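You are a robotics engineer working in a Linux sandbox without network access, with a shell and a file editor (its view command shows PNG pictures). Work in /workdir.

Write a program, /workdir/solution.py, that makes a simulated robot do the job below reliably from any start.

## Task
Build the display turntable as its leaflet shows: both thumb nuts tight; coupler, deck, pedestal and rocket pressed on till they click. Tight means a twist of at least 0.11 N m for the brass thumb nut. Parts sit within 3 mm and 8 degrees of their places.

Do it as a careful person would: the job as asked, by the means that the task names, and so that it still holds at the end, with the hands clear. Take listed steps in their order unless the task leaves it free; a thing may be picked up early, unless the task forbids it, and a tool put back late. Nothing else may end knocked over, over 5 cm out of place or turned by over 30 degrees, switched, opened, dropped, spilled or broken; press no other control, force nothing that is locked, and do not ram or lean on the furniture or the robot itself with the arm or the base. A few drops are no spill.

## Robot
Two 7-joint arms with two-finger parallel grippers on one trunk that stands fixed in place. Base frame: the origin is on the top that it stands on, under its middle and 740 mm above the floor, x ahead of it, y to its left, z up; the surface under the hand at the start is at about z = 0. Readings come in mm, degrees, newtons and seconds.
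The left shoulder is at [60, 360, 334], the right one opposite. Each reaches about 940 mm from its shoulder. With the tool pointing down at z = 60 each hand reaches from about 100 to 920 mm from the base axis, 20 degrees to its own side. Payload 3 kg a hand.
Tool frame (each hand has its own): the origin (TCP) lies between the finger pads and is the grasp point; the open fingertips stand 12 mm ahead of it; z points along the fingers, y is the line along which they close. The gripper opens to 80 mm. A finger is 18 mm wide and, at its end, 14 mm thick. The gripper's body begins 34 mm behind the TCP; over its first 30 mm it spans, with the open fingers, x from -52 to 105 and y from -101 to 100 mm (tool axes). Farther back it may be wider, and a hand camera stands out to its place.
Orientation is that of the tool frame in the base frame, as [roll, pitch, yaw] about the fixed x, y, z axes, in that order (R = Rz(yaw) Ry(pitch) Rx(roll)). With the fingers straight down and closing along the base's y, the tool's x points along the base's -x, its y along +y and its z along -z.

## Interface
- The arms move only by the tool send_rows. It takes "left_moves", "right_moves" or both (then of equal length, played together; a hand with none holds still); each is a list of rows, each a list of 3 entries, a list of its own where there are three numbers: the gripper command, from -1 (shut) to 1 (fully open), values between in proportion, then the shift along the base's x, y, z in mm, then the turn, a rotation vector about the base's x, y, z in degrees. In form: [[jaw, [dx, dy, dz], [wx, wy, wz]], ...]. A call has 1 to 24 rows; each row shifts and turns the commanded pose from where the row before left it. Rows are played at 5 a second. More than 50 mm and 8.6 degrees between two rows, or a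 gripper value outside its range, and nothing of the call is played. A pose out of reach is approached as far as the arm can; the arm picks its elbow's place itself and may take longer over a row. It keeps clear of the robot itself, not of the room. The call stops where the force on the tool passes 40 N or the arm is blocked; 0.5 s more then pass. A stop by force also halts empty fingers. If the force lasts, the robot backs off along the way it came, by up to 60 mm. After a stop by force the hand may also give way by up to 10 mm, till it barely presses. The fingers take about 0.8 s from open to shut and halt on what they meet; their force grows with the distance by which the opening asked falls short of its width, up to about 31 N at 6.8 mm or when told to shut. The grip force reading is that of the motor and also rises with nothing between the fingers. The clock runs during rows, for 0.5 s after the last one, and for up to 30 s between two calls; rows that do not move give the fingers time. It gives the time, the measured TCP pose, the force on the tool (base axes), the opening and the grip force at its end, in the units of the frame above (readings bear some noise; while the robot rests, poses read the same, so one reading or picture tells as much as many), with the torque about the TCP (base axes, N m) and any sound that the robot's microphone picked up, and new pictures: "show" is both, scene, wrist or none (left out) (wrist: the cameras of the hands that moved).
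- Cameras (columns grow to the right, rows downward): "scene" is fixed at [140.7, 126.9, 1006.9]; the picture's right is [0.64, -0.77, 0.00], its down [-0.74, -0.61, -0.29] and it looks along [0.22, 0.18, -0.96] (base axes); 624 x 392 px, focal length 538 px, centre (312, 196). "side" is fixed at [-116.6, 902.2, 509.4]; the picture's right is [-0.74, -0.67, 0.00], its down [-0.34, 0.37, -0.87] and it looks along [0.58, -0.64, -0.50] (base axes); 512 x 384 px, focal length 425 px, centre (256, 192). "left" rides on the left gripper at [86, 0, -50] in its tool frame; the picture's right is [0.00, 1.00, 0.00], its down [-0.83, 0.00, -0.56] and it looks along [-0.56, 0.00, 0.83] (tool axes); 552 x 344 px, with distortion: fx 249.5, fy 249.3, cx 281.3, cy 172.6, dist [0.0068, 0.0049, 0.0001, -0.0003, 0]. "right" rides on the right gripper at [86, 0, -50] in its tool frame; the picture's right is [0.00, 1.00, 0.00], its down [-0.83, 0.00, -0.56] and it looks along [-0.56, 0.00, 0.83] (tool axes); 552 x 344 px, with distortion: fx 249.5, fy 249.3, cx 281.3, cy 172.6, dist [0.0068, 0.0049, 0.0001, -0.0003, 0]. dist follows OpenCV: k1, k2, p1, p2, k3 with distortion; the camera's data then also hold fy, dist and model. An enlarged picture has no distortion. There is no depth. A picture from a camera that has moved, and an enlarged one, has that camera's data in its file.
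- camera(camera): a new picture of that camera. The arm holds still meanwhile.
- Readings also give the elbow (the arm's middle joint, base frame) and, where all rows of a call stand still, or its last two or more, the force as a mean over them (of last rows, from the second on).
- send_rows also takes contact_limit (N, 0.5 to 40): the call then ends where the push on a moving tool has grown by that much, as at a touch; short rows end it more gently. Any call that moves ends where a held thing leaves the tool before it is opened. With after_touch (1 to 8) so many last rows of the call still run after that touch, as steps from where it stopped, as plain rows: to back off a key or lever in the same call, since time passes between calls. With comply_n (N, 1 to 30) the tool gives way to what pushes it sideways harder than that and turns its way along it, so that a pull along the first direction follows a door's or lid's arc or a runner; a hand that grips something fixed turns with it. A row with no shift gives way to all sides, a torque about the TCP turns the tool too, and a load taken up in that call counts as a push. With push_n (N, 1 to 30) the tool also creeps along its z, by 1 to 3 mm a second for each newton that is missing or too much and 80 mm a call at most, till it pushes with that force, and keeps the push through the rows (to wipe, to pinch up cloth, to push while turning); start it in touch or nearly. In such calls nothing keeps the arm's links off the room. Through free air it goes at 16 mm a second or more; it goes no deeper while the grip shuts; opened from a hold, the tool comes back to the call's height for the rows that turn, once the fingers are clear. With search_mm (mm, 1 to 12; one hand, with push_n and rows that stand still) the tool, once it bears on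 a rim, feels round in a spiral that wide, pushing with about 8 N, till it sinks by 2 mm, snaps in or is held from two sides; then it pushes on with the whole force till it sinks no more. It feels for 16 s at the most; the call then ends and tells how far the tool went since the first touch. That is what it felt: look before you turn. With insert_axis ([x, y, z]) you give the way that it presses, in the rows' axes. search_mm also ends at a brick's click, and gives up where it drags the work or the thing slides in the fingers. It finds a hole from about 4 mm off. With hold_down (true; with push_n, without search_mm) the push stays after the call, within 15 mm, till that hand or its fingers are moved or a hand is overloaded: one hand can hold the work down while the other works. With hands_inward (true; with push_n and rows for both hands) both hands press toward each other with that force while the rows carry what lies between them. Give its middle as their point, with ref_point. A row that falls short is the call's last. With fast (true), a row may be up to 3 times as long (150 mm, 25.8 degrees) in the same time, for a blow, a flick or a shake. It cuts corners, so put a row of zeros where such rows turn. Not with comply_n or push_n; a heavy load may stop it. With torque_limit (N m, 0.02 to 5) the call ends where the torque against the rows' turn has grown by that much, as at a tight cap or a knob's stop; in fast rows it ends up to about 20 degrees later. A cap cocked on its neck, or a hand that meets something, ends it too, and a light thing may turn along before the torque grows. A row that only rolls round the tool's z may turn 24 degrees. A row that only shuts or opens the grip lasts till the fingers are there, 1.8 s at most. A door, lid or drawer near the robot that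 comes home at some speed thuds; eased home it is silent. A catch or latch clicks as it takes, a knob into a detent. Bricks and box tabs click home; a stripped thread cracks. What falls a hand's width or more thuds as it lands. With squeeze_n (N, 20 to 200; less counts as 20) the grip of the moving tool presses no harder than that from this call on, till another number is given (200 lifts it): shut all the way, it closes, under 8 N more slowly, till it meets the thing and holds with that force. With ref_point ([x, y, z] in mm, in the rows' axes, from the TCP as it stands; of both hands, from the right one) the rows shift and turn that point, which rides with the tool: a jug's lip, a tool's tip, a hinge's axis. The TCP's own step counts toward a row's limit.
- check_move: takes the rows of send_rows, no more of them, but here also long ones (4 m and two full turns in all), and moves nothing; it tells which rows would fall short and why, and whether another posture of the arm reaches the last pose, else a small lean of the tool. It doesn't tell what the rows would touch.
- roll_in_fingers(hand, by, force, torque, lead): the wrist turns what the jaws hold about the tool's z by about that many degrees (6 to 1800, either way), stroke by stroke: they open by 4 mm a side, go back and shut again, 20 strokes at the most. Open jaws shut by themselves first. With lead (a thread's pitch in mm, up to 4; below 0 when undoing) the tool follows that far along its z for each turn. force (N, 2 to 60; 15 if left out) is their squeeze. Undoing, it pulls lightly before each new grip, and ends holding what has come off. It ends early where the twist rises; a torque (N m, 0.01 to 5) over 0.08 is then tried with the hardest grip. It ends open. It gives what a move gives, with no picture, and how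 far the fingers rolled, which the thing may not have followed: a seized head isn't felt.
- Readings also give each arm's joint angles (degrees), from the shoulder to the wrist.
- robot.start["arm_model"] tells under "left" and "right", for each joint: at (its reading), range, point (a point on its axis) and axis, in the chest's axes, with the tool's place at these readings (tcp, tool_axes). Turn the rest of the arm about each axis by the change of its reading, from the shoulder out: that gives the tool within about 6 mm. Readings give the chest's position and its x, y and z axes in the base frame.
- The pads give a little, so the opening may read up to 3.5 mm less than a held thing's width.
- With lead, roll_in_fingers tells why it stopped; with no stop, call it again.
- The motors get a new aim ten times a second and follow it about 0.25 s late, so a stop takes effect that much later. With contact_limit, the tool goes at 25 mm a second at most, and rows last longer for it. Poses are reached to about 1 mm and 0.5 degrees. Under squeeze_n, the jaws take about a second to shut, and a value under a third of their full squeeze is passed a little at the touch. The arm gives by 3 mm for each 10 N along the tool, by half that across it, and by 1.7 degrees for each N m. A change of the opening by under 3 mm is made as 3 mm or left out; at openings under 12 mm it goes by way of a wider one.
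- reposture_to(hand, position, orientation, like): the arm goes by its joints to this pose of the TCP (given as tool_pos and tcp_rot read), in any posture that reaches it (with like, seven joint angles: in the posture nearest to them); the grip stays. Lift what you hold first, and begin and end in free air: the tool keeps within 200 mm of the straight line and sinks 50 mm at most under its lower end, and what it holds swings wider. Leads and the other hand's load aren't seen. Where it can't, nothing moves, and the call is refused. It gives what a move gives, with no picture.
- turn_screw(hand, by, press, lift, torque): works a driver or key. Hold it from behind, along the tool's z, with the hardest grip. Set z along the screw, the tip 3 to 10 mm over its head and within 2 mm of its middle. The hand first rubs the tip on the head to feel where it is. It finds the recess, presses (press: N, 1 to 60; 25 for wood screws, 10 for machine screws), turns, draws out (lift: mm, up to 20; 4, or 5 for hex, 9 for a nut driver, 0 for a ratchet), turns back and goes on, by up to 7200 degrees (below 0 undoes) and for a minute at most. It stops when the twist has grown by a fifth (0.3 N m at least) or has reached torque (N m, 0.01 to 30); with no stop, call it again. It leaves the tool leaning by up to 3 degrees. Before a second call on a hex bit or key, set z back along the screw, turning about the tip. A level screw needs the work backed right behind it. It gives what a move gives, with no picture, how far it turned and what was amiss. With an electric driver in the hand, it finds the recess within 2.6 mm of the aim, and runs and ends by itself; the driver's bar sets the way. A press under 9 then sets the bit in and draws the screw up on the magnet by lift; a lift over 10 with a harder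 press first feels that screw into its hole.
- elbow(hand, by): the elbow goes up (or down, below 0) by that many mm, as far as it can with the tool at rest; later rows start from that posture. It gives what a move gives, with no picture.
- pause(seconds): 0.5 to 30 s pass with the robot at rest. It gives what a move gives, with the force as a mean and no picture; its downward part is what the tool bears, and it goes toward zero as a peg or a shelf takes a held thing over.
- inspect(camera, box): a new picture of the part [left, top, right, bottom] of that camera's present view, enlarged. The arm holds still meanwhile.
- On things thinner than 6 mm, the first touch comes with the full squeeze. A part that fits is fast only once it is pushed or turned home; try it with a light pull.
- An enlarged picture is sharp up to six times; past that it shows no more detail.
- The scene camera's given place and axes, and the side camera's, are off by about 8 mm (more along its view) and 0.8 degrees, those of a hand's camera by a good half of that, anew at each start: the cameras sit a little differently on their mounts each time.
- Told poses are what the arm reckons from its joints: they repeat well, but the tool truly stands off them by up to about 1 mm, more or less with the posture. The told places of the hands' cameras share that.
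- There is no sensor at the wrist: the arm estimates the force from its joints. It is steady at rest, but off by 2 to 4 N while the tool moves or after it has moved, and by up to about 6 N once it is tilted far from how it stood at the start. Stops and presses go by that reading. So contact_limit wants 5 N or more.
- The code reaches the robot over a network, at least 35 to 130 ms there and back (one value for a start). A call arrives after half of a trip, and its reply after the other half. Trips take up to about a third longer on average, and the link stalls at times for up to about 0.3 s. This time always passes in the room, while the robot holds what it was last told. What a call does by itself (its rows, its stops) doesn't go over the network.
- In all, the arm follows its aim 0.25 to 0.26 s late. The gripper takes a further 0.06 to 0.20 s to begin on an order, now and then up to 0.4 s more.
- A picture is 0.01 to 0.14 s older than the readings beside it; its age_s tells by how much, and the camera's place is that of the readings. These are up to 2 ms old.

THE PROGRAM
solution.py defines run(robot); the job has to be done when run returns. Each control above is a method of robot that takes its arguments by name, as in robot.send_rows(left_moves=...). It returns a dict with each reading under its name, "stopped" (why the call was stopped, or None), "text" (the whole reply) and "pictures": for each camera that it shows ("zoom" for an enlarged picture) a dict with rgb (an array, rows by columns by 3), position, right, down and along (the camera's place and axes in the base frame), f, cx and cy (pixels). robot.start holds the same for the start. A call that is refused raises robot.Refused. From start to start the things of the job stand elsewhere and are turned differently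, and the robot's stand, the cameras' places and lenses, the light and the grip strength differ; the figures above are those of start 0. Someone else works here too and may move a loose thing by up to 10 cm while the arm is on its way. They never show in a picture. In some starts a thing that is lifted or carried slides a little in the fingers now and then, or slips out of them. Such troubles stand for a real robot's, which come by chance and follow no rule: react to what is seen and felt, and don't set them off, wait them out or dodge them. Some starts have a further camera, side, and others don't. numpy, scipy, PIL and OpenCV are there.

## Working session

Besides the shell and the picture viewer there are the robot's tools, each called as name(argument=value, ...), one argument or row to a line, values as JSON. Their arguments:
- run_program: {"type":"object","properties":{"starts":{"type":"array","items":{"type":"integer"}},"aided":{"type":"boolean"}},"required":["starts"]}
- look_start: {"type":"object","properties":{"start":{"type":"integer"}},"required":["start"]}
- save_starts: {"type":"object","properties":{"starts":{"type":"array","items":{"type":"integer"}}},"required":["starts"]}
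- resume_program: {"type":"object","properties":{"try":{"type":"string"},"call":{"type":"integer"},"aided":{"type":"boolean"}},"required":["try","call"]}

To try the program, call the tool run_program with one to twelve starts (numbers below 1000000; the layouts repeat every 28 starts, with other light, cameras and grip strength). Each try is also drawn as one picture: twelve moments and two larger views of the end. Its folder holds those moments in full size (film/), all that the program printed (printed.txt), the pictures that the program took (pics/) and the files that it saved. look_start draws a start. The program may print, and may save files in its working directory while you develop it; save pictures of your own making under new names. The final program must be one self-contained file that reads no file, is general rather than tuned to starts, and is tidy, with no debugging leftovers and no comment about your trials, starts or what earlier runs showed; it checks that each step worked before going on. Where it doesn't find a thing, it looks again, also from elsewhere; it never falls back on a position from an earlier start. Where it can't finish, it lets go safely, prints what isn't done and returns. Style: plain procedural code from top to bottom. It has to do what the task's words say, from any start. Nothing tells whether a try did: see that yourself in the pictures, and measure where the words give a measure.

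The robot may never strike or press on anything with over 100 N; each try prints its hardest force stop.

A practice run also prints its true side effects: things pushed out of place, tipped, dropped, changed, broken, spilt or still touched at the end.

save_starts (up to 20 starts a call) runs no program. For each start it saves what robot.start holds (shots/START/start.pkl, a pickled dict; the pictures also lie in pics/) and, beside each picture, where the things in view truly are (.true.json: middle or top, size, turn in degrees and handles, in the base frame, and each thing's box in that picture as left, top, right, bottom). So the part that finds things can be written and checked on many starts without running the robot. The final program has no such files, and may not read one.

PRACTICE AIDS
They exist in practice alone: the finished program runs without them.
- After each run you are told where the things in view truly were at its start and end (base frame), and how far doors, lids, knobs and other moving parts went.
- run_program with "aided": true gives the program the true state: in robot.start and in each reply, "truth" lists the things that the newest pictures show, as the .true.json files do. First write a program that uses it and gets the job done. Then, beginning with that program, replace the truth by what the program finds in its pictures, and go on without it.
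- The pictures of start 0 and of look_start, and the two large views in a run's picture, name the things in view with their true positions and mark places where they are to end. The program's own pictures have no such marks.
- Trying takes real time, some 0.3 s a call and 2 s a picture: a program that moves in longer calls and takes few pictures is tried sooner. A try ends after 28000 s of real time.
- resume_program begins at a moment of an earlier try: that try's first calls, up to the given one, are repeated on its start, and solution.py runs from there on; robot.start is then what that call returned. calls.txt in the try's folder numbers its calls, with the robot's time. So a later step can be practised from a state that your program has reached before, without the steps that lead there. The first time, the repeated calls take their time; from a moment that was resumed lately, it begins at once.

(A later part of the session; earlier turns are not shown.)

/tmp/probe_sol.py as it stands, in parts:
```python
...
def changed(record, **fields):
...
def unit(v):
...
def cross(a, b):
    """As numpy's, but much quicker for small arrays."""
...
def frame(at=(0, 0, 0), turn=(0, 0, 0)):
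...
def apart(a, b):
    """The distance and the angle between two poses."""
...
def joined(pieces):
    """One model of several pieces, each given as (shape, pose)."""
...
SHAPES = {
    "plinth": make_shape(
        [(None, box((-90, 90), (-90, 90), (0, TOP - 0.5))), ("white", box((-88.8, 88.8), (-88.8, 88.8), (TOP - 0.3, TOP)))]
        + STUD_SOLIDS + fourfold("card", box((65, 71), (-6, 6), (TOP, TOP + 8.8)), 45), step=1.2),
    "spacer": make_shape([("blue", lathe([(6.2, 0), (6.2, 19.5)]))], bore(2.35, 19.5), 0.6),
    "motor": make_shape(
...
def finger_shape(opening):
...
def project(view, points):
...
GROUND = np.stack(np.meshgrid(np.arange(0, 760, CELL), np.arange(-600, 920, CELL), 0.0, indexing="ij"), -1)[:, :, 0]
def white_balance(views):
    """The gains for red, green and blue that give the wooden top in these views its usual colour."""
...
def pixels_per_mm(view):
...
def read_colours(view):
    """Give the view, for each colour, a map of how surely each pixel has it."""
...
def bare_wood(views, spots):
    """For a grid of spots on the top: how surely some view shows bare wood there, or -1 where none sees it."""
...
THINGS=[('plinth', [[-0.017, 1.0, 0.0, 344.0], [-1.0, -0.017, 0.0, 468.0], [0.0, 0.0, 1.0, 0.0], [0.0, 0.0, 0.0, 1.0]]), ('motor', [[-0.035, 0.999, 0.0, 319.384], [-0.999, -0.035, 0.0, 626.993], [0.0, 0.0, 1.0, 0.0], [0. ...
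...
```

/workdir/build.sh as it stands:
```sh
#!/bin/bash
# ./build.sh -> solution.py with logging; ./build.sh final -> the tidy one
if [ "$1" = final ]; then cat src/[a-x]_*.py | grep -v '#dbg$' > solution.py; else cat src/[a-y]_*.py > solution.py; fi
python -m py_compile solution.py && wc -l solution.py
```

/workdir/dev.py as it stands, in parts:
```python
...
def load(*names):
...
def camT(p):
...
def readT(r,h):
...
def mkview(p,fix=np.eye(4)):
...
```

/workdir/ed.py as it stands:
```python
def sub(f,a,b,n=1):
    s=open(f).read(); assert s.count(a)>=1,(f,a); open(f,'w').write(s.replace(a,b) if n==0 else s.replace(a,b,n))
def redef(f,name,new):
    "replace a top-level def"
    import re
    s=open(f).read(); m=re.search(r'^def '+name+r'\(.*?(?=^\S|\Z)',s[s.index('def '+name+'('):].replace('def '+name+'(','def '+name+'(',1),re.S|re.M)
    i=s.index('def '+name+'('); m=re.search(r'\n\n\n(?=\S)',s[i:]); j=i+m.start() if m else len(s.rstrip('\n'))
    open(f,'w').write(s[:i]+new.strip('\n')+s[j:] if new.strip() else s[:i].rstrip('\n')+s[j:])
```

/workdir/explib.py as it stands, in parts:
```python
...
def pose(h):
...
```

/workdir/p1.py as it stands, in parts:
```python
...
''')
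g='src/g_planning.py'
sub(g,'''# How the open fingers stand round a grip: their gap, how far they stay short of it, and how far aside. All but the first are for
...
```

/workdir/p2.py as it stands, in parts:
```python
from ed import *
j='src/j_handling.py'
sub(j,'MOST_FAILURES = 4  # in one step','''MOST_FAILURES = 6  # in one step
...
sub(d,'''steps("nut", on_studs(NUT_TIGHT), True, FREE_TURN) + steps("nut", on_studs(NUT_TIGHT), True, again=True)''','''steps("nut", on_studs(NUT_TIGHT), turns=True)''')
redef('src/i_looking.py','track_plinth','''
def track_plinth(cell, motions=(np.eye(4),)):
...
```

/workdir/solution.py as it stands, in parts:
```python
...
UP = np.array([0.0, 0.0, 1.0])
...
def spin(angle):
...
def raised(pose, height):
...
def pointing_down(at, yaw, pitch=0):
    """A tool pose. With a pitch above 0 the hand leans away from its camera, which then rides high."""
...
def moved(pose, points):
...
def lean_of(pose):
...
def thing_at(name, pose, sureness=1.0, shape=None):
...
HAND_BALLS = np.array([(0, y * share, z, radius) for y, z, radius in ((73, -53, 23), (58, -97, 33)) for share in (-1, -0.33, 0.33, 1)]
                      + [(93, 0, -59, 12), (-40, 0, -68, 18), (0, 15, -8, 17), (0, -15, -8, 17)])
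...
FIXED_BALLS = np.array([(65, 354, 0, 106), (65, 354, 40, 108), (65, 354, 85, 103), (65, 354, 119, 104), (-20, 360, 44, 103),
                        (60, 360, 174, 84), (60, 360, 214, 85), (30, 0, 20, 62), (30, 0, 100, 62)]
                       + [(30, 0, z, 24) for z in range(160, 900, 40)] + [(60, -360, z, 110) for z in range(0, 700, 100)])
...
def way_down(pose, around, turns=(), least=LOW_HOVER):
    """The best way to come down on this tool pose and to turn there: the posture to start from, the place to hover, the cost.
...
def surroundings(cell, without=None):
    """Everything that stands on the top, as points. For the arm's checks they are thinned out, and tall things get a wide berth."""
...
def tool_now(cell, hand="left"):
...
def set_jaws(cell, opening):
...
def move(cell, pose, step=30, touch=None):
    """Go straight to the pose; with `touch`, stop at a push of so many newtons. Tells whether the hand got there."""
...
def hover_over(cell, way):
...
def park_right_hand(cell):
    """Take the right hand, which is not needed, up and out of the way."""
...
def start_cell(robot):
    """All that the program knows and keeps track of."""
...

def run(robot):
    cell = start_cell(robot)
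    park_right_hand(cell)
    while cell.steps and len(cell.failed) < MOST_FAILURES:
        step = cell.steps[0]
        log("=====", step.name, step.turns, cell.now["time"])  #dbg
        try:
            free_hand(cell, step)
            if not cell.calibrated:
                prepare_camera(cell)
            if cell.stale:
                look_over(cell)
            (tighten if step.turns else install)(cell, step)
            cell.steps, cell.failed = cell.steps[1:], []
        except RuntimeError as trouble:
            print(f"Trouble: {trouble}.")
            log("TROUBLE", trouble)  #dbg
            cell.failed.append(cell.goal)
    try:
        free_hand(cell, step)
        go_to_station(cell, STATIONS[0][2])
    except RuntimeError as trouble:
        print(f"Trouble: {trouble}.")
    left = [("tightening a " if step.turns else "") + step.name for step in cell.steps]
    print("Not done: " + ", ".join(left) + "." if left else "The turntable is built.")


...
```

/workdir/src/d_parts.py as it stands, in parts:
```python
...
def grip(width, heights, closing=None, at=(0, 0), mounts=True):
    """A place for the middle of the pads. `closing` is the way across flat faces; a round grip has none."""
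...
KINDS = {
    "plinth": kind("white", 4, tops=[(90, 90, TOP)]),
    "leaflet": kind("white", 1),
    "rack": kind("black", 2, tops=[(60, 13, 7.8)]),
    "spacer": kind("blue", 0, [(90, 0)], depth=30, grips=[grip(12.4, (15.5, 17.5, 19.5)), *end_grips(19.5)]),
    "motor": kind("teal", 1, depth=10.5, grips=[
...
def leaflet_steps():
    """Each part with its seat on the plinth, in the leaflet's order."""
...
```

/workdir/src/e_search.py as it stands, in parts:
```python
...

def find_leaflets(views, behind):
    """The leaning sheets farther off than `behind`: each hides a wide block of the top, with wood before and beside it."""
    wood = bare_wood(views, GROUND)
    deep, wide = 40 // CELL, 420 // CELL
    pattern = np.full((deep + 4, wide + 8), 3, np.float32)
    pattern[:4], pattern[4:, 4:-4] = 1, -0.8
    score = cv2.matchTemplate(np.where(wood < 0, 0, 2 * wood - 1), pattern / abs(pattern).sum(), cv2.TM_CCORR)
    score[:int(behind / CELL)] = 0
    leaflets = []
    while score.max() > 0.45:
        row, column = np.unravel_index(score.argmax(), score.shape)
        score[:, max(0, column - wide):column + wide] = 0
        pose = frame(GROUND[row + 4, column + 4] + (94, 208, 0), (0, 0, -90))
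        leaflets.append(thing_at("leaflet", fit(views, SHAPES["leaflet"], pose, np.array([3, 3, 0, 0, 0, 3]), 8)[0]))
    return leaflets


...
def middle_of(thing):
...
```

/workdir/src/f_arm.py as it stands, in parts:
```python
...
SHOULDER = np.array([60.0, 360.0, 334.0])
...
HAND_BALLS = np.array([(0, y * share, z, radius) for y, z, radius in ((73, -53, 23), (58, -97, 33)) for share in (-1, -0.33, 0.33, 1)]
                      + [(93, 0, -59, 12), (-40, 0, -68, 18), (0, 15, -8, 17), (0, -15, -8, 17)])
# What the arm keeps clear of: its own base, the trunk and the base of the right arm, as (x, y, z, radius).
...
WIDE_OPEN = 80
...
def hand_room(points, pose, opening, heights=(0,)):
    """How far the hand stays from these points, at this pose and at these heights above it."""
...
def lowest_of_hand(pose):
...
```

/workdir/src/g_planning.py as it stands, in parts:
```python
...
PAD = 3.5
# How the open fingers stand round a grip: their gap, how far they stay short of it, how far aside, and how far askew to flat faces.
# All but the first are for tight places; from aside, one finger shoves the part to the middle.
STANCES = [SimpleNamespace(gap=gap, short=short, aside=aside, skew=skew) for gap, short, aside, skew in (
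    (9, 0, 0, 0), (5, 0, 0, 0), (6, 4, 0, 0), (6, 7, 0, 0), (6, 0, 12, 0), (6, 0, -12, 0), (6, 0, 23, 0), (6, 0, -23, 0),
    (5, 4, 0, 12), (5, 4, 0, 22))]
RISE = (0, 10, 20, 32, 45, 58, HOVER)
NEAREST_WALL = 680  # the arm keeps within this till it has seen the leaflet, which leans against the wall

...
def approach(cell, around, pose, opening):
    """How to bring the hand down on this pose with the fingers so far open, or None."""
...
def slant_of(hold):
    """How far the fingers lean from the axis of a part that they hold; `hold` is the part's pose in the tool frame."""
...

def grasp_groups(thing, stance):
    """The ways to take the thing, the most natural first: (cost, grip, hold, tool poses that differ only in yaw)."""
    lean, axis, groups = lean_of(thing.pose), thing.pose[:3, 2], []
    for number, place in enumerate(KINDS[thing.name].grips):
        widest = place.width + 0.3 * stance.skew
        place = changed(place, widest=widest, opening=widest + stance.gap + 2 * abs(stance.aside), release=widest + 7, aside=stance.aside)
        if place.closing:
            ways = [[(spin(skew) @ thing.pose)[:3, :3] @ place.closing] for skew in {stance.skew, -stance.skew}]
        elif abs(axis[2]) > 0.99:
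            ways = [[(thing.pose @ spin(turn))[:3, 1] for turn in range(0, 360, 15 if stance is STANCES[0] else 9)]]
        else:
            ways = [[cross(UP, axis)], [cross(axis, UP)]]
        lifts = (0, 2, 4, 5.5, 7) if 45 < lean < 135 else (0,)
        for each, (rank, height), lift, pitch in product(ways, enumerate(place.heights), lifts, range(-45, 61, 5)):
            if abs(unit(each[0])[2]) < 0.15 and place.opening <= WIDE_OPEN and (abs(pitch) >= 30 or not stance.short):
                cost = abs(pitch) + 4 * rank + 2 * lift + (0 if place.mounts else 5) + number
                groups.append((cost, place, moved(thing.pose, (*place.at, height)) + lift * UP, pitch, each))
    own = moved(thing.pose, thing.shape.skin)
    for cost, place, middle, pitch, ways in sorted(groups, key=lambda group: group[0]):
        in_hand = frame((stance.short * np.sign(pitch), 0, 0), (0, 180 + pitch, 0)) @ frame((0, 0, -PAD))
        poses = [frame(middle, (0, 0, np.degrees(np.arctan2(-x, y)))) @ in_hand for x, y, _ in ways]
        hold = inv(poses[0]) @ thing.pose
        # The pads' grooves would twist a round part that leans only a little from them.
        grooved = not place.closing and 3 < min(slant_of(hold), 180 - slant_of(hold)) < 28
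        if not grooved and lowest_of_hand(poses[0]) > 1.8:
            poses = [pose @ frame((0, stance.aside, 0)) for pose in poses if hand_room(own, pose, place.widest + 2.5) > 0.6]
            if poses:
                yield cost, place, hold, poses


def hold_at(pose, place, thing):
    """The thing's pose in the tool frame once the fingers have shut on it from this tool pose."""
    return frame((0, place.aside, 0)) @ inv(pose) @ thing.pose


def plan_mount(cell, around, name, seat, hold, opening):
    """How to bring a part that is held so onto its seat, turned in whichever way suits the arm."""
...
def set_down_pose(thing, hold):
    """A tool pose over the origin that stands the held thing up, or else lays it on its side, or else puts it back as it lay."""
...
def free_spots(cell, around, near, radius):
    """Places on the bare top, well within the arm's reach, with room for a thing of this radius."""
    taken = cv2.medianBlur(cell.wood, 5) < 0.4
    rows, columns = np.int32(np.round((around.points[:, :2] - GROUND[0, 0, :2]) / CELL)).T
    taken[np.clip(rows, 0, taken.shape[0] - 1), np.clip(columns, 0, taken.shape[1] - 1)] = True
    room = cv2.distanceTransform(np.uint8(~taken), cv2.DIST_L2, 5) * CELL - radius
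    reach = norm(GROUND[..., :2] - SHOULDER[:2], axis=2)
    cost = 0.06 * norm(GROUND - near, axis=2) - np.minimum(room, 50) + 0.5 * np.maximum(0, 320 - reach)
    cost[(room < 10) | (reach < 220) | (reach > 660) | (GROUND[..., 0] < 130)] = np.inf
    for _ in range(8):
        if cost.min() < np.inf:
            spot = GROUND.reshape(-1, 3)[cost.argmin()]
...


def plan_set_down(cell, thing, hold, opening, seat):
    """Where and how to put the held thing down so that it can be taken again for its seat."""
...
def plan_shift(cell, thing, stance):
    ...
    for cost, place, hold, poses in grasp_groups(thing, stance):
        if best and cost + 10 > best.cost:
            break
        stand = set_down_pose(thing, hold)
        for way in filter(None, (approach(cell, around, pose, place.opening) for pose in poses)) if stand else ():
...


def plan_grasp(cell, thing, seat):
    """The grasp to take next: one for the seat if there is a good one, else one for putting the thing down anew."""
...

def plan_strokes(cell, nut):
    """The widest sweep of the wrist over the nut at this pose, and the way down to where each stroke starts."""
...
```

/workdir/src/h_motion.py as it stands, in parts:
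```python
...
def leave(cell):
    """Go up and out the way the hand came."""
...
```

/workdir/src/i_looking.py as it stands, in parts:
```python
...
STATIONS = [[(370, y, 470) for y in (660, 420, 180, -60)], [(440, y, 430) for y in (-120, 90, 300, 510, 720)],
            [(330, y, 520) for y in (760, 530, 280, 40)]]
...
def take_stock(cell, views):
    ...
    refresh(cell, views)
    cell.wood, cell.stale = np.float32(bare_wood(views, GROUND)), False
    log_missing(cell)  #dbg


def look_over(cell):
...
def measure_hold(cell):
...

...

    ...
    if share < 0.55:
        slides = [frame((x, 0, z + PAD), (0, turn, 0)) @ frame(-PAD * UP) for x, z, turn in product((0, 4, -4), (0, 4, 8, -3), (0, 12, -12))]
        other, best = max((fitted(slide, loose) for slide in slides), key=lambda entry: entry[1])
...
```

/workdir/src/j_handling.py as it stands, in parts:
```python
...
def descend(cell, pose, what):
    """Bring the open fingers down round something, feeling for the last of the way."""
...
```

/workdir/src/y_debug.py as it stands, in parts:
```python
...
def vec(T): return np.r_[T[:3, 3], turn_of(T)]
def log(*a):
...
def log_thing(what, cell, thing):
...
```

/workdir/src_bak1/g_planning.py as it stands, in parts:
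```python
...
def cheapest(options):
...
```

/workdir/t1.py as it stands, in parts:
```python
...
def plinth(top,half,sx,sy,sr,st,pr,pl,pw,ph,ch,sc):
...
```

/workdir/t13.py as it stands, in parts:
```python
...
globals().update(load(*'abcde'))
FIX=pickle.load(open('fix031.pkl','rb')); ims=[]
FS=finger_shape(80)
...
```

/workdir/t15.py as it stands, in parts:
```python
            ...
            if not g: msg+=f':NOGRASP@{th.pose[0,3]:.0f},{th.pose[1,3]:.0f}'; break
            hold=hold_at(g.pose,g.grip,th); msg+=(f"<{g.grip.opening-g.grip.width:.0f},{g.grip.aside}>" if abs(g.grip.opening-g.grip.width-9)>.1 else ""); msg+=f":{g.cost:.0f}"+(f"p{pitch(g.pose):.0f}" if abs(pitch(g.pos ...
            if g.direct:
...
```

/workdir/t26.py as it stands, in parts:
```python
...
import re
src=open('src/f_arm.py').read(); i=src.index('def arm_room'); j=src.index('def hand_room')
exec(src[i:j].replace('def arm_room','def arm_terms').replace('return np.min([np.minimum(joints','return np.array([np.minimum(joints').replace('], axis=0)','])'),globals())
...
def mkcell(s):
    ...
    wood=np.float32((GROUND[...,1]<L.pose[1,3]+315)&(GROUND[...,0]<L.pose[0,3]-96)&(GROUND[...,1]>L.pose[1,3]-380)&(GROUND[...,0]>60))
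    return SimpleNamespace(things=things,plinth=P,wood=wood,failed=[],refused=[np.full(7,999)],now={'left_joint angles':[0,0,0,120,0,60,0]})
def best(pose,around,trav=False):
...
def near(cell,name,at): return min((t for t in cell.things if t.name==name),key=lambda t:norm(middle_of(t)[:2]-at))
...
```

```bash
cd /workdir && export OMP_NUM_THREADS=1 OPENBLAS_NUM_THREADS=1; cat > mkp2.py <<'EOF'
from t26 import *
cell=mkcell(22)
T=[(t.name,t.pose.round(3).tolist()) for t in cell.things]
open('solution.py','a').write('THINGS='+repr(T)+'''
def run(robot):
    cell = start_cell(robot); park_right_hand(cell)
    cell.things = [thing_at(n, np.array(T)) for n, T in THINGS]
    az=15; out=moved(spin(az),(1,0,0)); B=np.array([65,354,0.])
    def P(r,z=34,p=63): return pointing_down(B+out*r+z*UP,az,p)
    def rep(tag):
        T=tool_now(cell); H=moved(T,HAND_BALLS[:,:3]); G=(norm(H[:,None]-FIXED_BALLS[:,:3],axis=2)-HAND_BALLS[:,3:]-FIXED_BALLS[:,3]).min(1)
        print(tag,'r',round(norm(T[:2,3]-B[:2]),1),'z',T[2,3].round(1),'lean',round(180-lean_of(T),1),'cam',G[8].round(1),'fing',G[10:].round(1),'w',cell.now['left_opening'],cell.now['left_ft_force'],[l[:90] for l in cell.now['text'].split('\\n') if 'reach' in l or 'meet' in l])
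    way=way_down(P(135),surroundings(cell)); hover_over(cell,way); move(cell,P(140))
    for w in (10,30,55,80):
        set_jaws(cell,w); move(cell,P(128),step=5)
        for r in (118,114,110,106,102):
            if not move(cell,P(r),step=2): break
        rep(f'open{w}')
        if w==80:
            set_jaws(cell,14); rep('shut'); move(cell,raised(cell.aim,10),step=4); rep('up')
        move(cell,P(135),step=5); rep('back')
    set_jaws(cell,30)
    r=robot.check_move(right_moves=[[1,[-100,500,-200],[0,0,0]],[1,[-120,300,-150],[0,0,0]]]); print(r['text'][:300])
    move(cell,way.hover)
''')
EOF
./build.sh; python mkp2.py
```

```text
1718 solution.py
```

run_program(
  starts=[22],
)

```text
start 22: the program ran to its end; ended at 51 s after 40 calls; force stops 2, the hardest at 75 N; side effects: none; picture: runs/042_start22/film.png
truly, at the start (base frame, mm): square turntable plinth middle [339.0, 192.0, 28.0], turned -88.0 degrees; teal gear motor middle [304.0, 415.0, 18.0], turned 15.0 degrees; nylon spacer middle [501.0, 212.0, 10.0], turned -48.0 degrees; nylon spacer middle [342.0, 332.0, 10.0], turned -166.0 degrees; roller post middle [160.0, 313.0, 21.0], turned 178.0 degrees; roller post middle [457.0, 235.0, 21.0], turned 3.0 degrees; roller post middle [497.0, 248.0, 21.0], turned 141.0 degrees; roller post middle [454.0, 369.0, 21.0], turned 165.0 degrees; brass thumb nut middle [477.0, 328.0, 7.0], turned -48.0 degrees; brass thumb nut middle [491.0, 140.0, 7.0], turned -98.0 degrees; cross coupler middle [479.0, 463.0, 13.0], turned -93.0 degrees; round card deck middle [155.0, -8.0, 10.0], turned 86.0 degrees; round pedestal middle [285.0, -101.0, 21.0], turned 23.0 degrees; model rocket middle [429.0, -14.0, 15.0], turned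 99.0 degrees; wiring chart middle [634.0, -520.0, 133.0], turned -90.0 degrees; pin rack middle [390.0, 375.0, 7.0], turned -90.0 degrees
truly, at the end (base frame, mm): square turntable plinth middle [339.0, 192.0, 28.0], turned -88.0 degrees; teal gear motor middle [318.0, 419.0, 18.0], turned 14.0 degrees; nylon spacer middle [501.0, 212.0, 10.0], turned -48.0 degrees; nylon spacer middle [342.0, 332.0, 10.0], turned -166.0 degrees; roller post middle [160.0, 313.0, 21.0], turned 178.0 degrees; roller post middle [457.0, 235.0, 21.0], turned 3.0 degrees; roller post middle [497.0, 248.0, 21.0], turned 141.0 degrees; roller post middle [454.0, 369.0, 21.0], turned 165.0 degrees; brass thumb nut middle [477.0, 328.0, 7.0], turned -48.0 degrees; brass thumb nut middle [491.0, 140.0, 7.0], turned -98.0 degrees; cross coupler middle [479.0, 463.0, 13.0], turned -93.0 degrees; round card deck middle [155.0, -8.0, 10.0], turned 86.0 degrees; round pedestal middle [285.0, -101.0, 21.0], turned 23.0 degrees; model rocket middle [429.0, -14.0, 15.0], turned 99.0 degrees; pin rack middle [390.0, 375.0, 7.0], turned -90.0 degrees; motor test rig middle [350.0, -520.0, 30.0], turned -90.0 degrees
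open10 r 111.7 z 33.8 lean 63.8 cam 9.9 fing [-5.2 -5.2] w 10.5 [-0.2, -1.3, -0.9] []
back r 135.5 z 34.2 lean 63.3 cam 32.5 fing [18.3 18.5] w 10.5 [-1.2, -2.8, -0.5] []
open30 r 110.9 z 33.7 lean 63.3 cam 8.2 fing [-6.1 -5.9] w 30.4 [1.0, -1.5, 0.2] []
back r 135.0 z 34.7 lean 62.8 cam 31.1 fing [18.  17.8] w 30.4 [-1.3, -1.0, -0.7] []
open55 r 108.4 z 34.8 lean 62.8 cam 5.0 fing [-8.4 -8.7] w 55.5 [0.4, -1.6, 0.1] []
back r 135.2 z 34.1 lean 62.9 cam 31.5 fing [18.1 18.2] w 55.5 [-0.5, -1.1, -1.2] []
open80 r 103.4 z 34.1 lean 62.9 cam 0.2 fing [-13.5 -13.4] w 80.0 [0.9, -1.4, -1.3] []
shut r 107.0 z 33.9 lean 63.0 cam 3.9 fing [-10.   -9.8] w 14.5 [5.4, 0.5, 0.1] []
up r 107.4 z 33.8 lean 63.0 cam 4.3 fing [-9.5 -9.3] w 14.1 [0.4, -0.7, -0.3] []
back r 134.1 z 33.9 lean 63.0 cam 30.5 fing [16.9 17.1] w 13.8 [-1.0, -1.5, 0.9] []
right hand would fall short: row 2 (row 2: the arm would meet the robot's body; short by 57.0 mm and 0.0 degrees; no clear posture reaches the last pose from here)
```

```bash
cd /workdir && grep -v "off aim" runs/042_start22/log.txt | cut -c1-260 | sed -E 's/ r[0-9]+ / /' | tail -38
```

```text
  #2 t4.3 send0 [406.2, 505.9, 283.5] [-180.0, 0.0, 180.0] F[0.4, 0.1, -0.8] w80.0 g0.1 
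  #3 t6.0 repo0 [195.2, 388.5, 174.8] [-179.8, -63.1, -164.9] F[-0.6, -3.1, -1.2] w80.0 g0.1 dq 1 dp [-0.2  -0.44 -0.2 ] 
  #4 t7.2 send3 [195.5, 388.7, 103.9] [-179.6, -63.3, -165.1] F[-0.1, -2.2, -0.9] w80.0 g0.1 
  #5 t8.4 send3 [199.2, 389.9, 53.7] [-179.5, -63.1, -165.2] F[0.0, -1.5, 2.9] w80.0 g0.1 stops so far: 1, the hardest at 75 N; stopped in row 3 (left hand): the force on the tool passed its limit at 75 N (the readings are from after the stop); the commande
  #6 t9.8 send1 [198.3, 389.8, 53.8] [-179.4, -63.4, -165.2] F[0.4, -1.9, -0.3] w10.5 g0.1 stops so far: 1, the hardest at 75 N
  #7 t11.3 send5 [195.7, 388.8, 47.4] [-179.2, -59.0, -165.4] F[-0.3, 0.5, -1.7] w10.5 g0.1 stops so far: 2, the hardest at 75 N; stopped in row 5 (left hand): the force on the tool passed its limit at 46 N (the readings are from after the stop); the comman
  #8 t14.0 send11 [179.4, 384.2, 33.9] [-179.9, -63.6, -165.3] F[-0.2, -1.3, 0.0] w10.5 g0.0 stops so far: 2, the hardest at 75 N
  #9 t15.0 send2 [175.4, 383.0, 33.8] [-179.9, -63.8, -165.3] F[-0.3, -0.3, -1.5] w10.5 g0.1 stops so far: 2, the hardest at 75 N
  #10 t16.2 send3 [172.9, 382.7, 33.8] [-179.9, -63.8, -165.3] F[-0.1, -1.1, -1.0] w10.5 g0.1 stops so far: 2, the hardest at 75 N
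  #11 t17.3 send3 [172.9, 382.7, 33.8] [-179.9, -63.8, -165.3] F[-0.2, -1.3, -0.9] w10.5 g0.0 stops so far: 2, the hardest at 75 N
  #12 t18.9 send5 [195.9, 388.9, 34.2] [-179.9, -63.3, -164.8] F[-1.2, -2.8, -0.5] w10.5 g0.0 stops so far: 2, the hardest at 75 N
  #13 t19.9 send1 [195.9, 388.8, 34.1] [-179.9, -63.3, -164.8] F[-1.0, -2.8, -0.4] w30.4 g0.0 stops so far: 2, the hardest at 75 N
  #14 t20.8 send2 [188.7, 386.8, 34.1] [-179.9, -63.3, -164.8] F[0.7, 0.0, -1.7] w30.4 g0.0 stops so far: 2, the hardest at 75 N
  #15 t22.4 send5 [179.5, 384.3, 33.7] [-179.9, -63.3, -164.8] F[-0.6, -2.0, -1.1] w30.4 g0.1 stops so far: 2, the hardest at 75 N
  #16 t23.4 send2 [175.6, 383.4, 33.7] [-179.9, -63.3, -164.8] F[0.3, -1.5, -0.2] w30.4 g0.0 stops so far: 2, the hardest at 75 N
  #17 t24.6 send3 [172.2, 382.2, 33.7] [-179.9, -63.3, -164.8] F[1.0, -1.2, 0.0] w30.4 g0.1 stops so far: 2, the hardest at 75 N
  #18 t25.7 send3 [172.2, 382.3, 33.7] [-179.9, -63.3, -164.8] F[1.0, -1.5, 0.2] w30.4 g0.1 stops so far: 2, the hardest at 75 N
  #19 t27.3 send5 [195.2, 389.5, 34.7] [-179.9, -62.8, -165.3] F[-1.3, -1.0, -0.7] w30.4 g0.0 stops so far: 2, the hardest at 75 N
  #20 t28.4 send1 [195.2, 389.5, 34.6] [-179.9, -62.8, -165.3] F[-1.2, -1.1, -0.8] w55.5 g0.1 stops so far: 2, the hardest at 75 N
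  #21 t29.4 send2 [187.7, 387.5, 34.6] [-179.9, -62.8, -165.3] F[-0.3, -1.4, -0.1] w55.5 g0.0 stops so far: 2, the hardest at 75 N
  #22 t31.0 send5 [178.5, 385.0, 35.4] [-179.9, -62.8, -165.3] F[1.0, -1.4, -0.3] w55.5 g0.0 stops so far: 2, the hardest at 75 N
  #23 t31.9 send2 [175.0, 383.8, 35.1] [-179.9, -62.8, -165.3] F[2.8, -1.9, 0.7] w55.5 g0.0 stops so far: 2, the hardest at 75 N
  #24 t33.1 send3 [170.7, 383.0, 34.7] [-179.9, -62.8, -165.3] F[1.4, -1.7, -0.3] w55.5 g0.1 stops so far: 2, the hardest at 75 N
  #25 t34.3 send3 [169.4, 382.7, 34.8] [-179.9, -62.8, -165.3] F[0.4, -1.6, -0.1] w55.5 g0.0 stops so far: 2, the hardest at 75 N
  #26 t35.2 send2 [169.5, 382.7, 34.8] [-179.9, -62.8, -165.3] F[0.4, -1.6, 0.1] w55.5 g0.0 stops so far: 2, the hardest at 75 N
  #27 t37.0 send6 [195.6, 389.0, 34.1] [-179.9, -62.9, -164.8] F[-0.5, -1.1, -1.2] w55.5 g0.0 stops so far: 2, the hardest at 75 N
  #28 t38.0 send1 [195.5, 389.0, 34.1] [-179.9, -62.9, -164.8] F[-0.5, -1.1, -1.2] w80.0 g0.1 stops so far: 2, the hardest at 75 N
  #29 t38.9 send2 [188.2, 386.9, 33.8] [-179.9, -62.9, -164.8] F[1.3, -1.3, -1.0] w80.0 g0.1 stops so far: 2, the hardest at 75 N
  #30 t40.5 send5 [178.7, 384.4, 34.5] [-179.9, -62.9, -164.8] F[1.8, -2.4, 0.0] w80.0 g0.0 stops so far: 2, the hardest at 75 N
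  #31 t41.5 send2 [174.9, 383.4, 34.4] [-179.9, -62.9, -164.8] F[0.8, -2.2, -0.1] w80.0 g0.1 stops so far: 2, the hardest at 75 N
  #32 t42.6 send3 [171.2, 382.4, 34.2] [-179.9, -62.9, -164.8] F[1.2, -2.5, 0.2] w80.0 g0.1 stops so far: 2, the hardest at 75 N
  #33 t43.8 send3 [166.9, 381.5, 34.0] [-179.9, -62.9, -164.8] F[1.9, -2.0, 0.1] w80.0 g0.1 stops so far: 2, the hardest at 75 N
  #34 t44.8 send2 [164.9, 380.7, 34.1] [-179.9, -62.9, -164.8] F[0.9, -1.4, -1.3] w80.0 g0.1 stops so far: 2, the hardest at 75 N
  #35 t46.1 send1 [168.4, 381.5, 33.9] [-179.9, -63.0, -164.8] F[5.4, 0.5, 0.1] w14.5 g3.2 stops so far: 2, the hardest at 75 N
  #36 t46.8 send3 [168.8, 381.7, 33.8] [-179.9, -63.0, -164.8] F[0.4, -0.7, -0.3] w14.1 g1.6 stops so far: 3, the hardest at 75 N; stopped in row 1 (left hand): the arm was blocked (hand on the robot's body); the commanded pose is now the measured one
  #37 t48.6 send6 [194.5, 388.7, 33.9] [-179.9, -63.0, -164.8] F[-1.0, -1.5, 0.9] w13.8 g0.0 stops so far: 3, the hardest at 75 N
  #38 t49.5 send1 [194.3, 388.7, 33.8] [-179.9, -63.0, -165.1] F[-1.1, -1.2, 0.1] w29.8 g0.1 stops so far: 3, the hardest at 75 N
  #39 t50.8 send3 [194.4, 388.4, 103.9] [-179.9, -62.9, -165.1] F[0.6, -1.9, 0.1] w29.8 g0.1 stops so far: 3, the hardest at 75 N
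```

```bash
cd /workdir && export OMP_NUM_THREADS=1 OPENBLAS_NUM_THREADS=1; cat > p3.py <<'EOF'
from ed import *
g='src/g_planning.py'
sub(g,'''    (5, 4, 0, 12), (5, 4, 0, 22))]''','''    (6, 0, 0, 35), (6, 0, 0, -35), (5, 7, 0, 12), (5, 7, 0, -12), (5, 9.5, 0, 22), (5, 9.5, 0, -22))]''')
sub(g,'''how far aside, and how far askew to flat faces.
# All but the first are for tight places; from aside, one finger shoves the part to the middle.''','''how far aside and how far askew.
# All but the first are for tight places; as they shut, the fingers shove the part to the middle and turn it square.''')
redef(g,'grasp_groups','''
def grasp_groups(thing, stance):
    """The ways to take the thing, the most natural first: (cost, grip, hold, tool poses that differ only in yaw)."""
    lean, squared, groups = lean_of(thing.pose), (spin(stance.skew) @ thing.pose)[:3, :3], []
    for number, place in enumerate(KINDS[thing.name].grips):
        widest = place.width + 0.5 * abs(stance.skew)
        place = changed(place, stance=stance, widest=widest, opening=widest + stance.gap + 2 * abs(stance.aside), release=widest + 7)
        if place.closing:
            ways = [[squared @ place.closing]]
        elif abs(squared[2, 2]) < 0.99:
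            ways = [[cross(UP, squared[:, 2])], [cross(squared[:, 2], UP)]]
        else:
            ways = [] if stance.skew else [[(thing.pose @ spin(turn))[:3, 1] for turn in range(0, 360, 15 if stance is STANCES[0] else 9)]]
        lifts = (0, 2, 4, 5.5, 7) if 45 < lean < 135 else (0,)
        for each, (rank, height), lift, pitch in product(ways, enumerate(place.heights), lifts, range(-45, 61, 5)):
            if abs(unit(each[0])[2]) < 0.15 and place.opening <= WIDE_OPEN and (abs(pitch) >= 30 or not stance.short):
                cost = abs(pitch) + 4 * rank + 2 * lift + (0 if place.mounts else 5) + number
                groups.append((cost, place, moved(thing.pose, (*place.at, height)) + lift * UP, pitch, each))
    own, aside = moved(thing.pose, thing.shape.skin), frame((0, stance.aside, 0))
    for cost, place, middle, pitch, ways in sorted(groups, key=lambda group: group[0]):
        in_hand = frame((stance.short * np.sign(pitch), 0, 0), (0, 180 + pitch, 0)) @ frame((0, 0, -PAD))
        poses = [frame(middle, (0, 0, np.degrees(np.arctan2(-x, y)))) @ in_hand for x, y, _ in ways]
        hold = hold_at(poses[0] @ aside, place, thing)
        # The pads' grooves may twist a round part that leans only a little from them.
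        grooved = not place.closing and 3 < min(slant_of(hold), 180 - slant_of(hold)) < 28
        if not (grooved and stance is not STANCES[1]) and lowest_of_hand(poses[0]) > 1.8:
            poses = [pose @ aside for pose in poses if hand_room(own, pose, place.widest + 2.5) > 0.6]
            if poses:
                yield cost + 100 * grooved, place, hold, poses
''')
redef(g,'hold_at','''
def hold_at(pose, place, thing):
    """The thing's pose in the tool frame once the fingers have shut on it from this tool pose."""
    squared = frame(pose[:3, 3], place.stance.skew * UP) @ frame(-pose[:3, 3]) @ thing.pose
    return frame((0, place.stance.aside, 0)) @ inv(pose) @ squared
''')
sub(g,'''        if best and cost + 10 > best.cost:
            break
        stand = set_down_pose(thing, hold)''','''        if best and cost + 10 > best.cost:
            continue
        stand = set_down_pose(thing, hold)''')
sub('src/f_arm.py','(0, 15, -8, 17), (0, -15, -8, 17)','(0, 15, -8, 13), (0, -15, -8, 13)')
sub('src/i_looking.py','(0, 4, 8, -3), (0, 12, -12))]','(0, 4, 8, -3), (0, 12, -12, 24, -24))]')
sub('t15.py','g.grip.aside','g.grip.stance.aside,g.grip.stance.skew,g.grip.stance.short')
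EOF
python p3.py; cat > t28.py <<'EOF'
from t26 import *
import sys
for s,name,at,before,built in [(15,'nut',(159,265),('spacer','motor'),()),(22,'post',(160,313),('spacer','motor','nut'),()),(23,'rocket',(448,75),('spacer','motor','nut','post','coupler','deck','pedestal'),('post','deck','pedestal'))][int(sys.argv[1])::int(sys.argv[2])]:
    t0=time.time(); cell=mkcell(s); t=near(cell,name,at); cell.things=[o for o in cell.things if o.name not in before]
    cell.plinth.shape=joined([(SHAPES['plinth'],np.eye(4))]+[(SHAPES[q.name],q.seat) for q in leaflet_steps() if q.name in built])
    g=plan_grasp(cell,t,[q.seat for q in leaflet_steps() if q.name==name][0])
    print(s,round(time.time()-t0),g and (round(g.cost),vars(g.grip.stance),g.grip.width,vec(g.pose),pitch(g.pose),g.joints.round(),vec(g.hover)[2],best(g.pose,surroundings(cell,t))))
    if g:
        d=plan_set_down(cell,t,hold_at(g.pose,g.grip,t),g.grip.release,[q.seat for q in leaflet_steps() if q.name==name][0]); print(d and (vec(d.result),pitch(d.pose),d.onward and d.onward.cost))
EOF
(python t28.py 0 2 > o2.txt 2>&1 &); python t28.py 1 2; sleep 30; cat o2.txt
```

```text
22 11 None
```

```bash
cd /workdir && export OMP_NUM_THREADS=1 OPENBLAS_NUM_THREADS=1; cat > t30.py <<'EOF'
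from t26 import *
cell=mkcell(22); t=near(cell,'post',(160,313)); cell.things=[o for o in cell.things if o.name not in ('spacer','motor','nut')]; A=surroundings(cell,t)
for st in STANCES[-4:]:
  for cost,place,hold,poses in grasp_groups(t,st):
    for pose in poses:
        H=moved(pose,HAND_BALLS[:,:3]); G=(norm(H[:,None]-FIXED_BALLS[:,:3],axis=2)-HAND_BALLS[:,3:]-FIXED_BALLS[:,3]).min(1)
        if G.min()>-3:
            w=way_down(pose,A); print(st.skew,place.width,round(pose[2,3]),round(pitch(pose)),G.min().round(1),G.argmin(),best(pose,A),best(raised(pose,22),A),best(raised(pose,45),A),hand_room(A.points,pose,place.opening,RISE),w and w.cost,bool(set_down_pose(t,hold)))
EOF
python t30.py; cat o2.txt
```

```text
-12 14 28 60 -1.6 10 -2fix [15, 161, -4, 56] -1fix [128, 161, 34, 70] 3fix [141, 164, 15, 66] 0.0 None True
-22 14 28 60 3.0 11 2obs [155, 160, 16, 59] 3fix [-41, 162, 21, 64] 8fix [68, 157, -56, 105] 0.0 49.607910006544884 True
```

```bash
cd /workdir && export OMP_NUM_THREADS=1 OPENBLAS_NUM_THREADS=1; cat > t31.py <<'EOF'
import os; from dev import *; from mont import mont
globals().update(load(*'abcde'))
FIX=pickle.load(open('fix031.pkl','rb')); FS=finger_shape(80); ims=[]
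for r in [RUNS[k] for k in (0,5,10,15)]:
    D=pickle.load(open(r+'/L.pkl','rb')); fx=FIX[r] if r[-2:] not in ('42','53','30') else np.eye(4); Mt=inv(readT(D['now'],'left'))@camT(D['start']['left'])
    V=[mkview(p,fx) for p in D['L'] if p['name']=='z2']; g=white_balance(V)
    for v in V:
        v.image=v.image*g; v.screens=[(FS,v.told@inv(Mt))]; read_colours(v)
    old=cv2.medianBlur(np.float32(bare_wood(V,GROUND)),5)>=0.4
    W=[]
    for v in V:
        s=pixels_per_mm(v); w=cv2.erode(cv2.GaussianBlur(v.colours['wood'],(0,0),s),np.ones((int(12*s),)*2))
        W.append(changed(v,colours={'wood':w}))
    new=bare_wood(W,GROUND)>0.4
    rgb=np.zeros((*GROUND.shape[:2],3),np.float32); n=np.zeros(GROUND.shape[:2])
    for v in V:
        P=np.float32(project(v,GROUND)); c=cv2.remap(v.clear,P,None,cv2.INTER_NEAREST)>0; rgb[c&(n==0)]=cv2.remap(v.image,P,None,cv2.INTER_LINEAR)[c&(n==0)]; n+=c
    ims.append(np.hstack([np.uint8(np.clip(rgb,0,255))[...,::-1],*[np.dstack([np.uint8(m)*255]*3) for m in (old,new)]]))
cv2.imwrite('v/w.png',np.vstack(ims))
EOF
python t31.py; cat o2.txt
```

```text
15 42 None
23 30 (118, {'gap': 6, 'short': 0, 'aside': 0, 'skew': -35}, 25, array([ 482.22,  110.84,   17.14,   17.25, -164.16,    2.27]), np.float64(15.000000000000002), array([ 27.,   9.,   1., 130.,  12.,  53.,  32.]), np.float64(87.13874045531755), '24obs [-41, 125, 52, 48]')
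(array([407.82,  11.29,  24.15,  42.42,  95.28, -34.35]), np.float64(15.000000000000002), np.float64(127.57842906983035))
```

View /workdir/v/w.png

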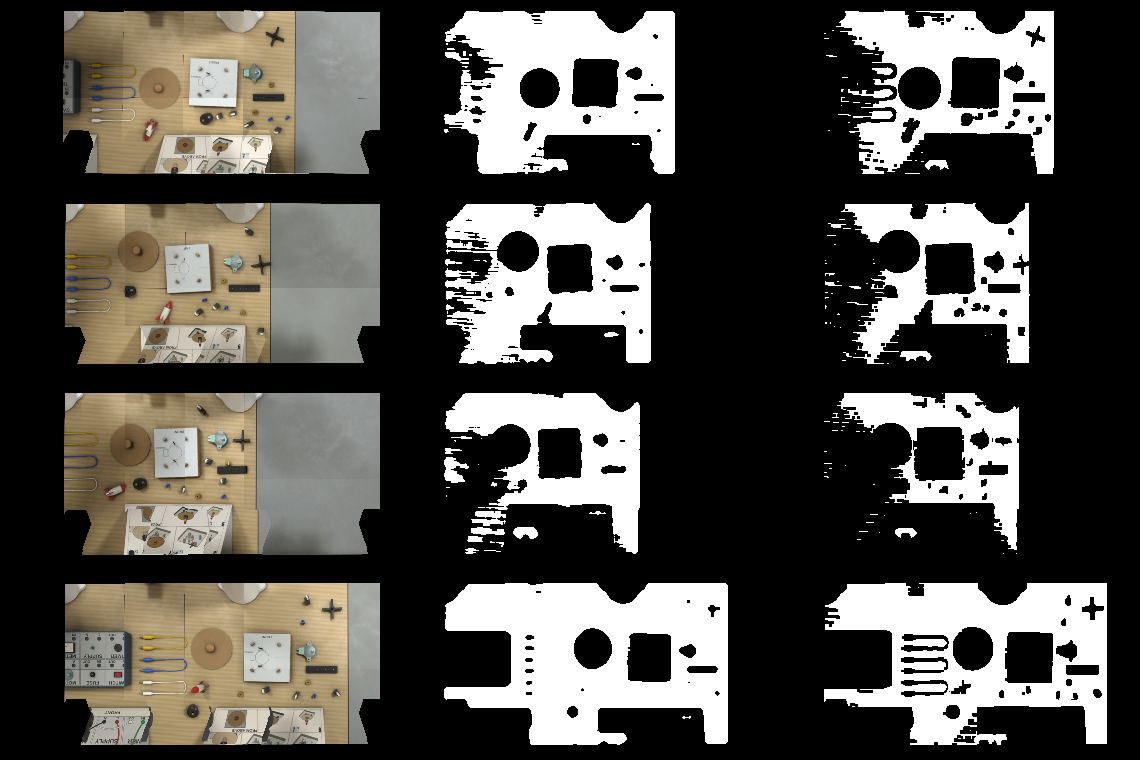

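```bash
cd /workdir && export OMP_NUM_THREADS=1 OPENBLAS_NUM_THREADS=1; cat > p4.py <<'EOF'
from ed import *
sub('src/e_search.py','''def find_leaflets(''','''def open_ground(views, known):
    """Which cells of the top bear nothing but what stands on these known points; even a thin lead takes a cell."""
    def narrowed(view):
        scale = pixels_per_mm(view)
        wood = cv2.erode(cv2.GaussianBlur(view.colours["wood"], (0, 0), scale), np.ones((int(10 * scale) + 1,) * 2))
        return changed(view, colours={"wood": wood})

    distance = cKDTree(known[known[:, 2] < 50, :2]).query(GROUND[..., :2], distance_upper_bound=20)[0]
    return (bare_wood(map(narrowed, views), GROUND) > 0.35) | (distance < 14)


def find_leaflets(''')
sub('src/i_looking.py','cell.wood, cell.stale = np.float32(bare_wood(views, GROUND)), False','cell.ground, cell.stale = open_ground(views, surroundings(cell).points), False')
sub('src/g_planning.py','taken = cv2.medianBlur(cell.wood, 5) < 0.4','taken = ~cell.ground')
sub('t15.py','wood=wood','ground=wood>0'); sub('t26.py','wood=wood','ground=wood>0')
EOF
python p4.py; cat > t30.py <<'EOF'
from t26 import *
cell=mkcell(15); t=near(cell,'nut',(159,265)); cell.things=[o for o in cell.things if o.name not in ('spacer','motor')]; A=surroundings(cell,t)
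print([(o.name,middle_of(o).round()) for o in cell.things if o is not t and norm(middle_of(o)[:2]-(159,265))<230])
for st in STANCES[1:4]:
  for cost,place,hold,poses in grasp_groups(t,st):
    for pose in poses:
        H=moved(pose,HAND_BALLS[:,:3]); G=(norm(H[:,None]-FIXED_BALLS[:,:3],axis=2)-HAND_BALLS[:,3:]-FIXED_BALLS[:,3]).min(1)
        hr=hand_room(A.points,pose,place.opening,RISE)
        if G.min()>-1 and hr>0:
            w=way_down(pose,A); print(st.short,round(pose[2,3]),round(pitch(pose)),vec(pose)[3:].round(),G.min().round(1),G.argmin(),best(pose,A),best(raised(pose,22),A),best(raised(pose,45),A),round(hr,1),w and w.cost,bool(set_down_pose(t,hold)))
EOF
python t30.py | head -20
```

```text
[('plinth', array([232., 112.,  28.])), ('coupler', array([193., 364.,  13.])), ('rack', array([340., 325.,   7.]))]
0 17 -25 [-169.   28.   38.] 3.4 9 3fix [27, 152, 159, -22] 2fix [-34, 157, -138, -29] 4fix [50, 156, 150, -30] 1.6 None True
0 17 -25 [-173.   15.   38.] 3.3 0 3fix [37, 154, 149, -22] 2fix [162, 156, -148, -26] 4fix [-123, 158, 144, -30] 0.1 None True
0 19 -25 [-169.   28.   38.] 3.6 9 4fix [48, 157, 131, -28] 2fix [53, 157, 135, -31] 4fix [-22, 156, -155, -29] 2.0 None True
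0 19 -25 [-173.   15.   38.] 3.6 0 4fix [39, 154, 146, -23] 2fix [41, 155, 153, -25] 5fix [-12, 156, -157, -28] 1.5 None True
0 20 -25 [-169.   28.   38.] 3.6 9 4fix [146, 157, -131, -28] 2fix [45, 156, 146, -28] 4fix [48, 156, 154, -30] 2.5 None True
0 20 -25 [-173.   15.   38.] 3.9 0 4fix [143, 159, -123, -30] 2fix [-31, 158, -137, -29] 5fix [-28, 158, -147, -30] 2.9 None True
```

```bash
cd /workdir && export OMP_NUM_THREADS=1 OPENBLAS_NUM_THREADS=1; cat > p5.py <<'EOF'
from ed import *
g='src/g_planning.py'
sub(g,'''        # The pads' grooves may twist a round''','''        # The pads' grooves would twist a round''')
sub(g,'if not (grooved and stance is not STANCES[1]) and','if not grooved and')
sub(g,'yield cost + 100 * grooved,','yield cost,')
sub(g,'''        if best and cost + 10 > best.cost:
            continue
        stand''','''        if best and cost + 10 > best.cost:
            break
        stand''')
sub('src/i_looking.py','(0, 12, -12, 24, -24))]','(0, 12, -12))]')
EOF
python p5.py; cat > t28.py <<'EOF'
from t26 import *
import sys
for s,name,at,before in [(15,'nut',(159,265),('spacer','motor')),(22,'post',(160,313),('spacer','motor','nut'))][int(sys.argv[1])::2]:
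  for d in ((35,0),(0,-35),(-35,0)):
    t0=time.time(); cell=mkcell(s); t=near(cell,name,at); cell.things=[o for o in cell.things if o.name not in before]
    cell.plinth.pose=frame((*d,0))@cell.plinth.pose; S=cKDTree(moved(cell.plinth.pose,cell.plinth.shape.skin))
    g=plan_grasp(cell,t,[q.seat for q in leaflet_steps() if q.name==name][0])
    print(s,d,round(time.time()-t0),[(o.name,round(x)) for o in cell.things if o is not cell.plinth and (x:=S.query(moved(o.pose,o.shape.skin))[0].min())<10],g and (round(g.cost),list(vars(g.grip.stance).values()),g.grip.width,vec(g.pose)[:3],round(pitch(g.pose)),best(g.pose,surroundings(cell,t))),flush=True)
EOF
(python t28.py 0 > o2.txt 2>&1 &); python t28.py 1; sleep 60; cat o2.txt
```

```text
22 (35, 0) 10 [('post', 0)] (246, [5, 9.5, 0, -22], 14, array([171.45, 307.9 ,  27.75]), 60, '3fix [-120, 154, -64, 104]')
22 (0, -35) 11 [] (249, [5, 9.5, 0, -22], 14, array([171.45, 307.9 ,  27.75]), 60, '3fix [-120, 154, -64, 104]')
22 (-35, 0) 14 [] None
15 (35, 0) 33 [('post', 9)] (275, [6, 0, -23, 0], 18, array([156.98, 242.  ,  18.37]), 35, '0fix [39, 145, 153, -33]')
15 (0, -35) 4 [] (105, [9, 0, 0, 0], 18, array([159.51, 262.37,  17.75]), 50, '4fix [2, 166, -23, 46]')
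15 (-35, 0) 39 [] None
```

```bash
cd /workdir && export OMP_NUM_THREADS=1 OPENBLAS_NUM_THREADS=1; cat > p6.py <<'EOF'
from ed import *
g='src/g_planning.py'
sub(g,'''def plan_strokes(''','''def plan_shove(cell, thing, seat):
    """How to push the plinth a little aside, with the fingers at one of its sides, so that the hand can get at the thing."""
    plinth, around = cell.plinth, surroundings(cell)
    others = [other for other in cell.things if other is not plinth]
    points = surroundings(changed(cell, things=[other for other in others if other.name != "deck"])).points
    for side in sorted((plinth.pose @ spin(turn) for turn in range(0, 360, 90)), key=lambda side: (side[:3, 3] - SHOULDER) @ side[:3, 0]):
        shift = frame(-SHOVE * side[:3, 0])
        aside = changed(plinth, pose=shift @ plinth.pose)
        after = changed(cell, plinth=aside, things=[aside, *others])
        if abs(moved(inv(aside.pose), points)[:, :2]).max(1).min() > 95 and apart(aside.pose, cell.first_place)[0] < 40:
            poses = [side @ pointing_down((110, 0, 24), yaw, pitch) for yaw, pitch in ((0, 0), (0, 15), (0, 30), (180, 0), (180, -15))]
            way = cheapest(approach(cell, around, pose, 40) for pose in poses if approach(after, surroundings(after), shift @ pose, 40))
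            if way and plan_grasp(after, thing, seat):
                return changed(way, shift=-(SHOVE + 9) * side[:3, 0])
    return None


def plan_strokes(''')
sub(g,'NEAREST_WALL = 680','SHOVE = 32  # so far the plinth may be pushed to make room\nNEAREST_WALL = 680')
j='src/j_handling.py'
redef(j,'choose','''
def shove_plinth(cell, way):
    hover_over(cell, way)
    set_jaws(cell, 40)
    descend(cell, way.pose, "plinth")
    cell.stale = True
    move(cell, frame(way.shift) @ way.pose, step=3, touch=14)
    move(cell, way.pose, step=10)
    leave(cell)


def choose(cell, step):
    """A loose part for this step and the grasp for it; the top is searched again if none is known."""
    def doubt(thing):
        return apart(thing.pose, cell.plinth.pose)[0] / 1200 - thing.sureness

    for looks in range(len(STATIONS) + 1):
        if cell.stale:
            look_over(cell)
        loose = sorted((thing for thing in cell.things if thing.name == step.name), key=doubt)
        for thing in loose:
            grasp = plan_grasp(cell, thing, step.seat)
            log_thing(f"plan {grasp and (round(grasp.cost), grasp.direct, vec(grasp.pose), grasp.joints.round())}", cell, thing)  #dbg
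            if grasp:
                return thing, grasp
        way = looks and loose and plan_shove(cell, loose[0], step.seat)
        if way:
            log("shove", vec(way.pose), way.shift)  #dbg
            shove_plinth(cell, way)
        cell.stale = True
    raise RuntimeError(f"no {step.name} is to be seen where the hand could take it")
''')
EOF
python p6.py; cat > t28.py <<'EOF'
from t26 import *
import sys
for s,name,at,before in [(15,'nut',(159,265),('spacer','motor')),(22,'post',(160,313),('spacer','motor','nut'))][int(sys.argv[1])::2]:
    t0=time.time(); cell=mkcell(s); t=near(cell,name,at); cell.things=[o for o in cell.things if o.name not in before and (o is t or o.name!=name)]; cell.first_place=cell.plinth.pose
    cell.plinth.shape=joined([(SHAPES['plinth'],np.eye(4))]+[(SHAPES[q.name],q.seat) for q in leaflet_steps() if q.name in ('motor','nut',name)])
    w=plan_shove(cell,t,[q.seat for q in leaflet_steps() if q.name==name][0]); print(s,round(time.time()-t0),w and (w.cost,vec(w.pose),w.shift))
EOF
(python t28.py 0 > o2.txt 2>&1 &); python t28.py 1; sleep 5; cat o2.txt; ./build.sh; python lint.py | grep -v "unused local"
```

```text
22 33 None
15 3 (np.float64(82.83563950744038), array([222.41, 221.58,  24.  , 121.61, 132.71,  -0.  ]), array([  3.57, -40.84,  -0.  ]))
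1763 solution.py
unused: ['_os', 'run']
long lines: 15
```

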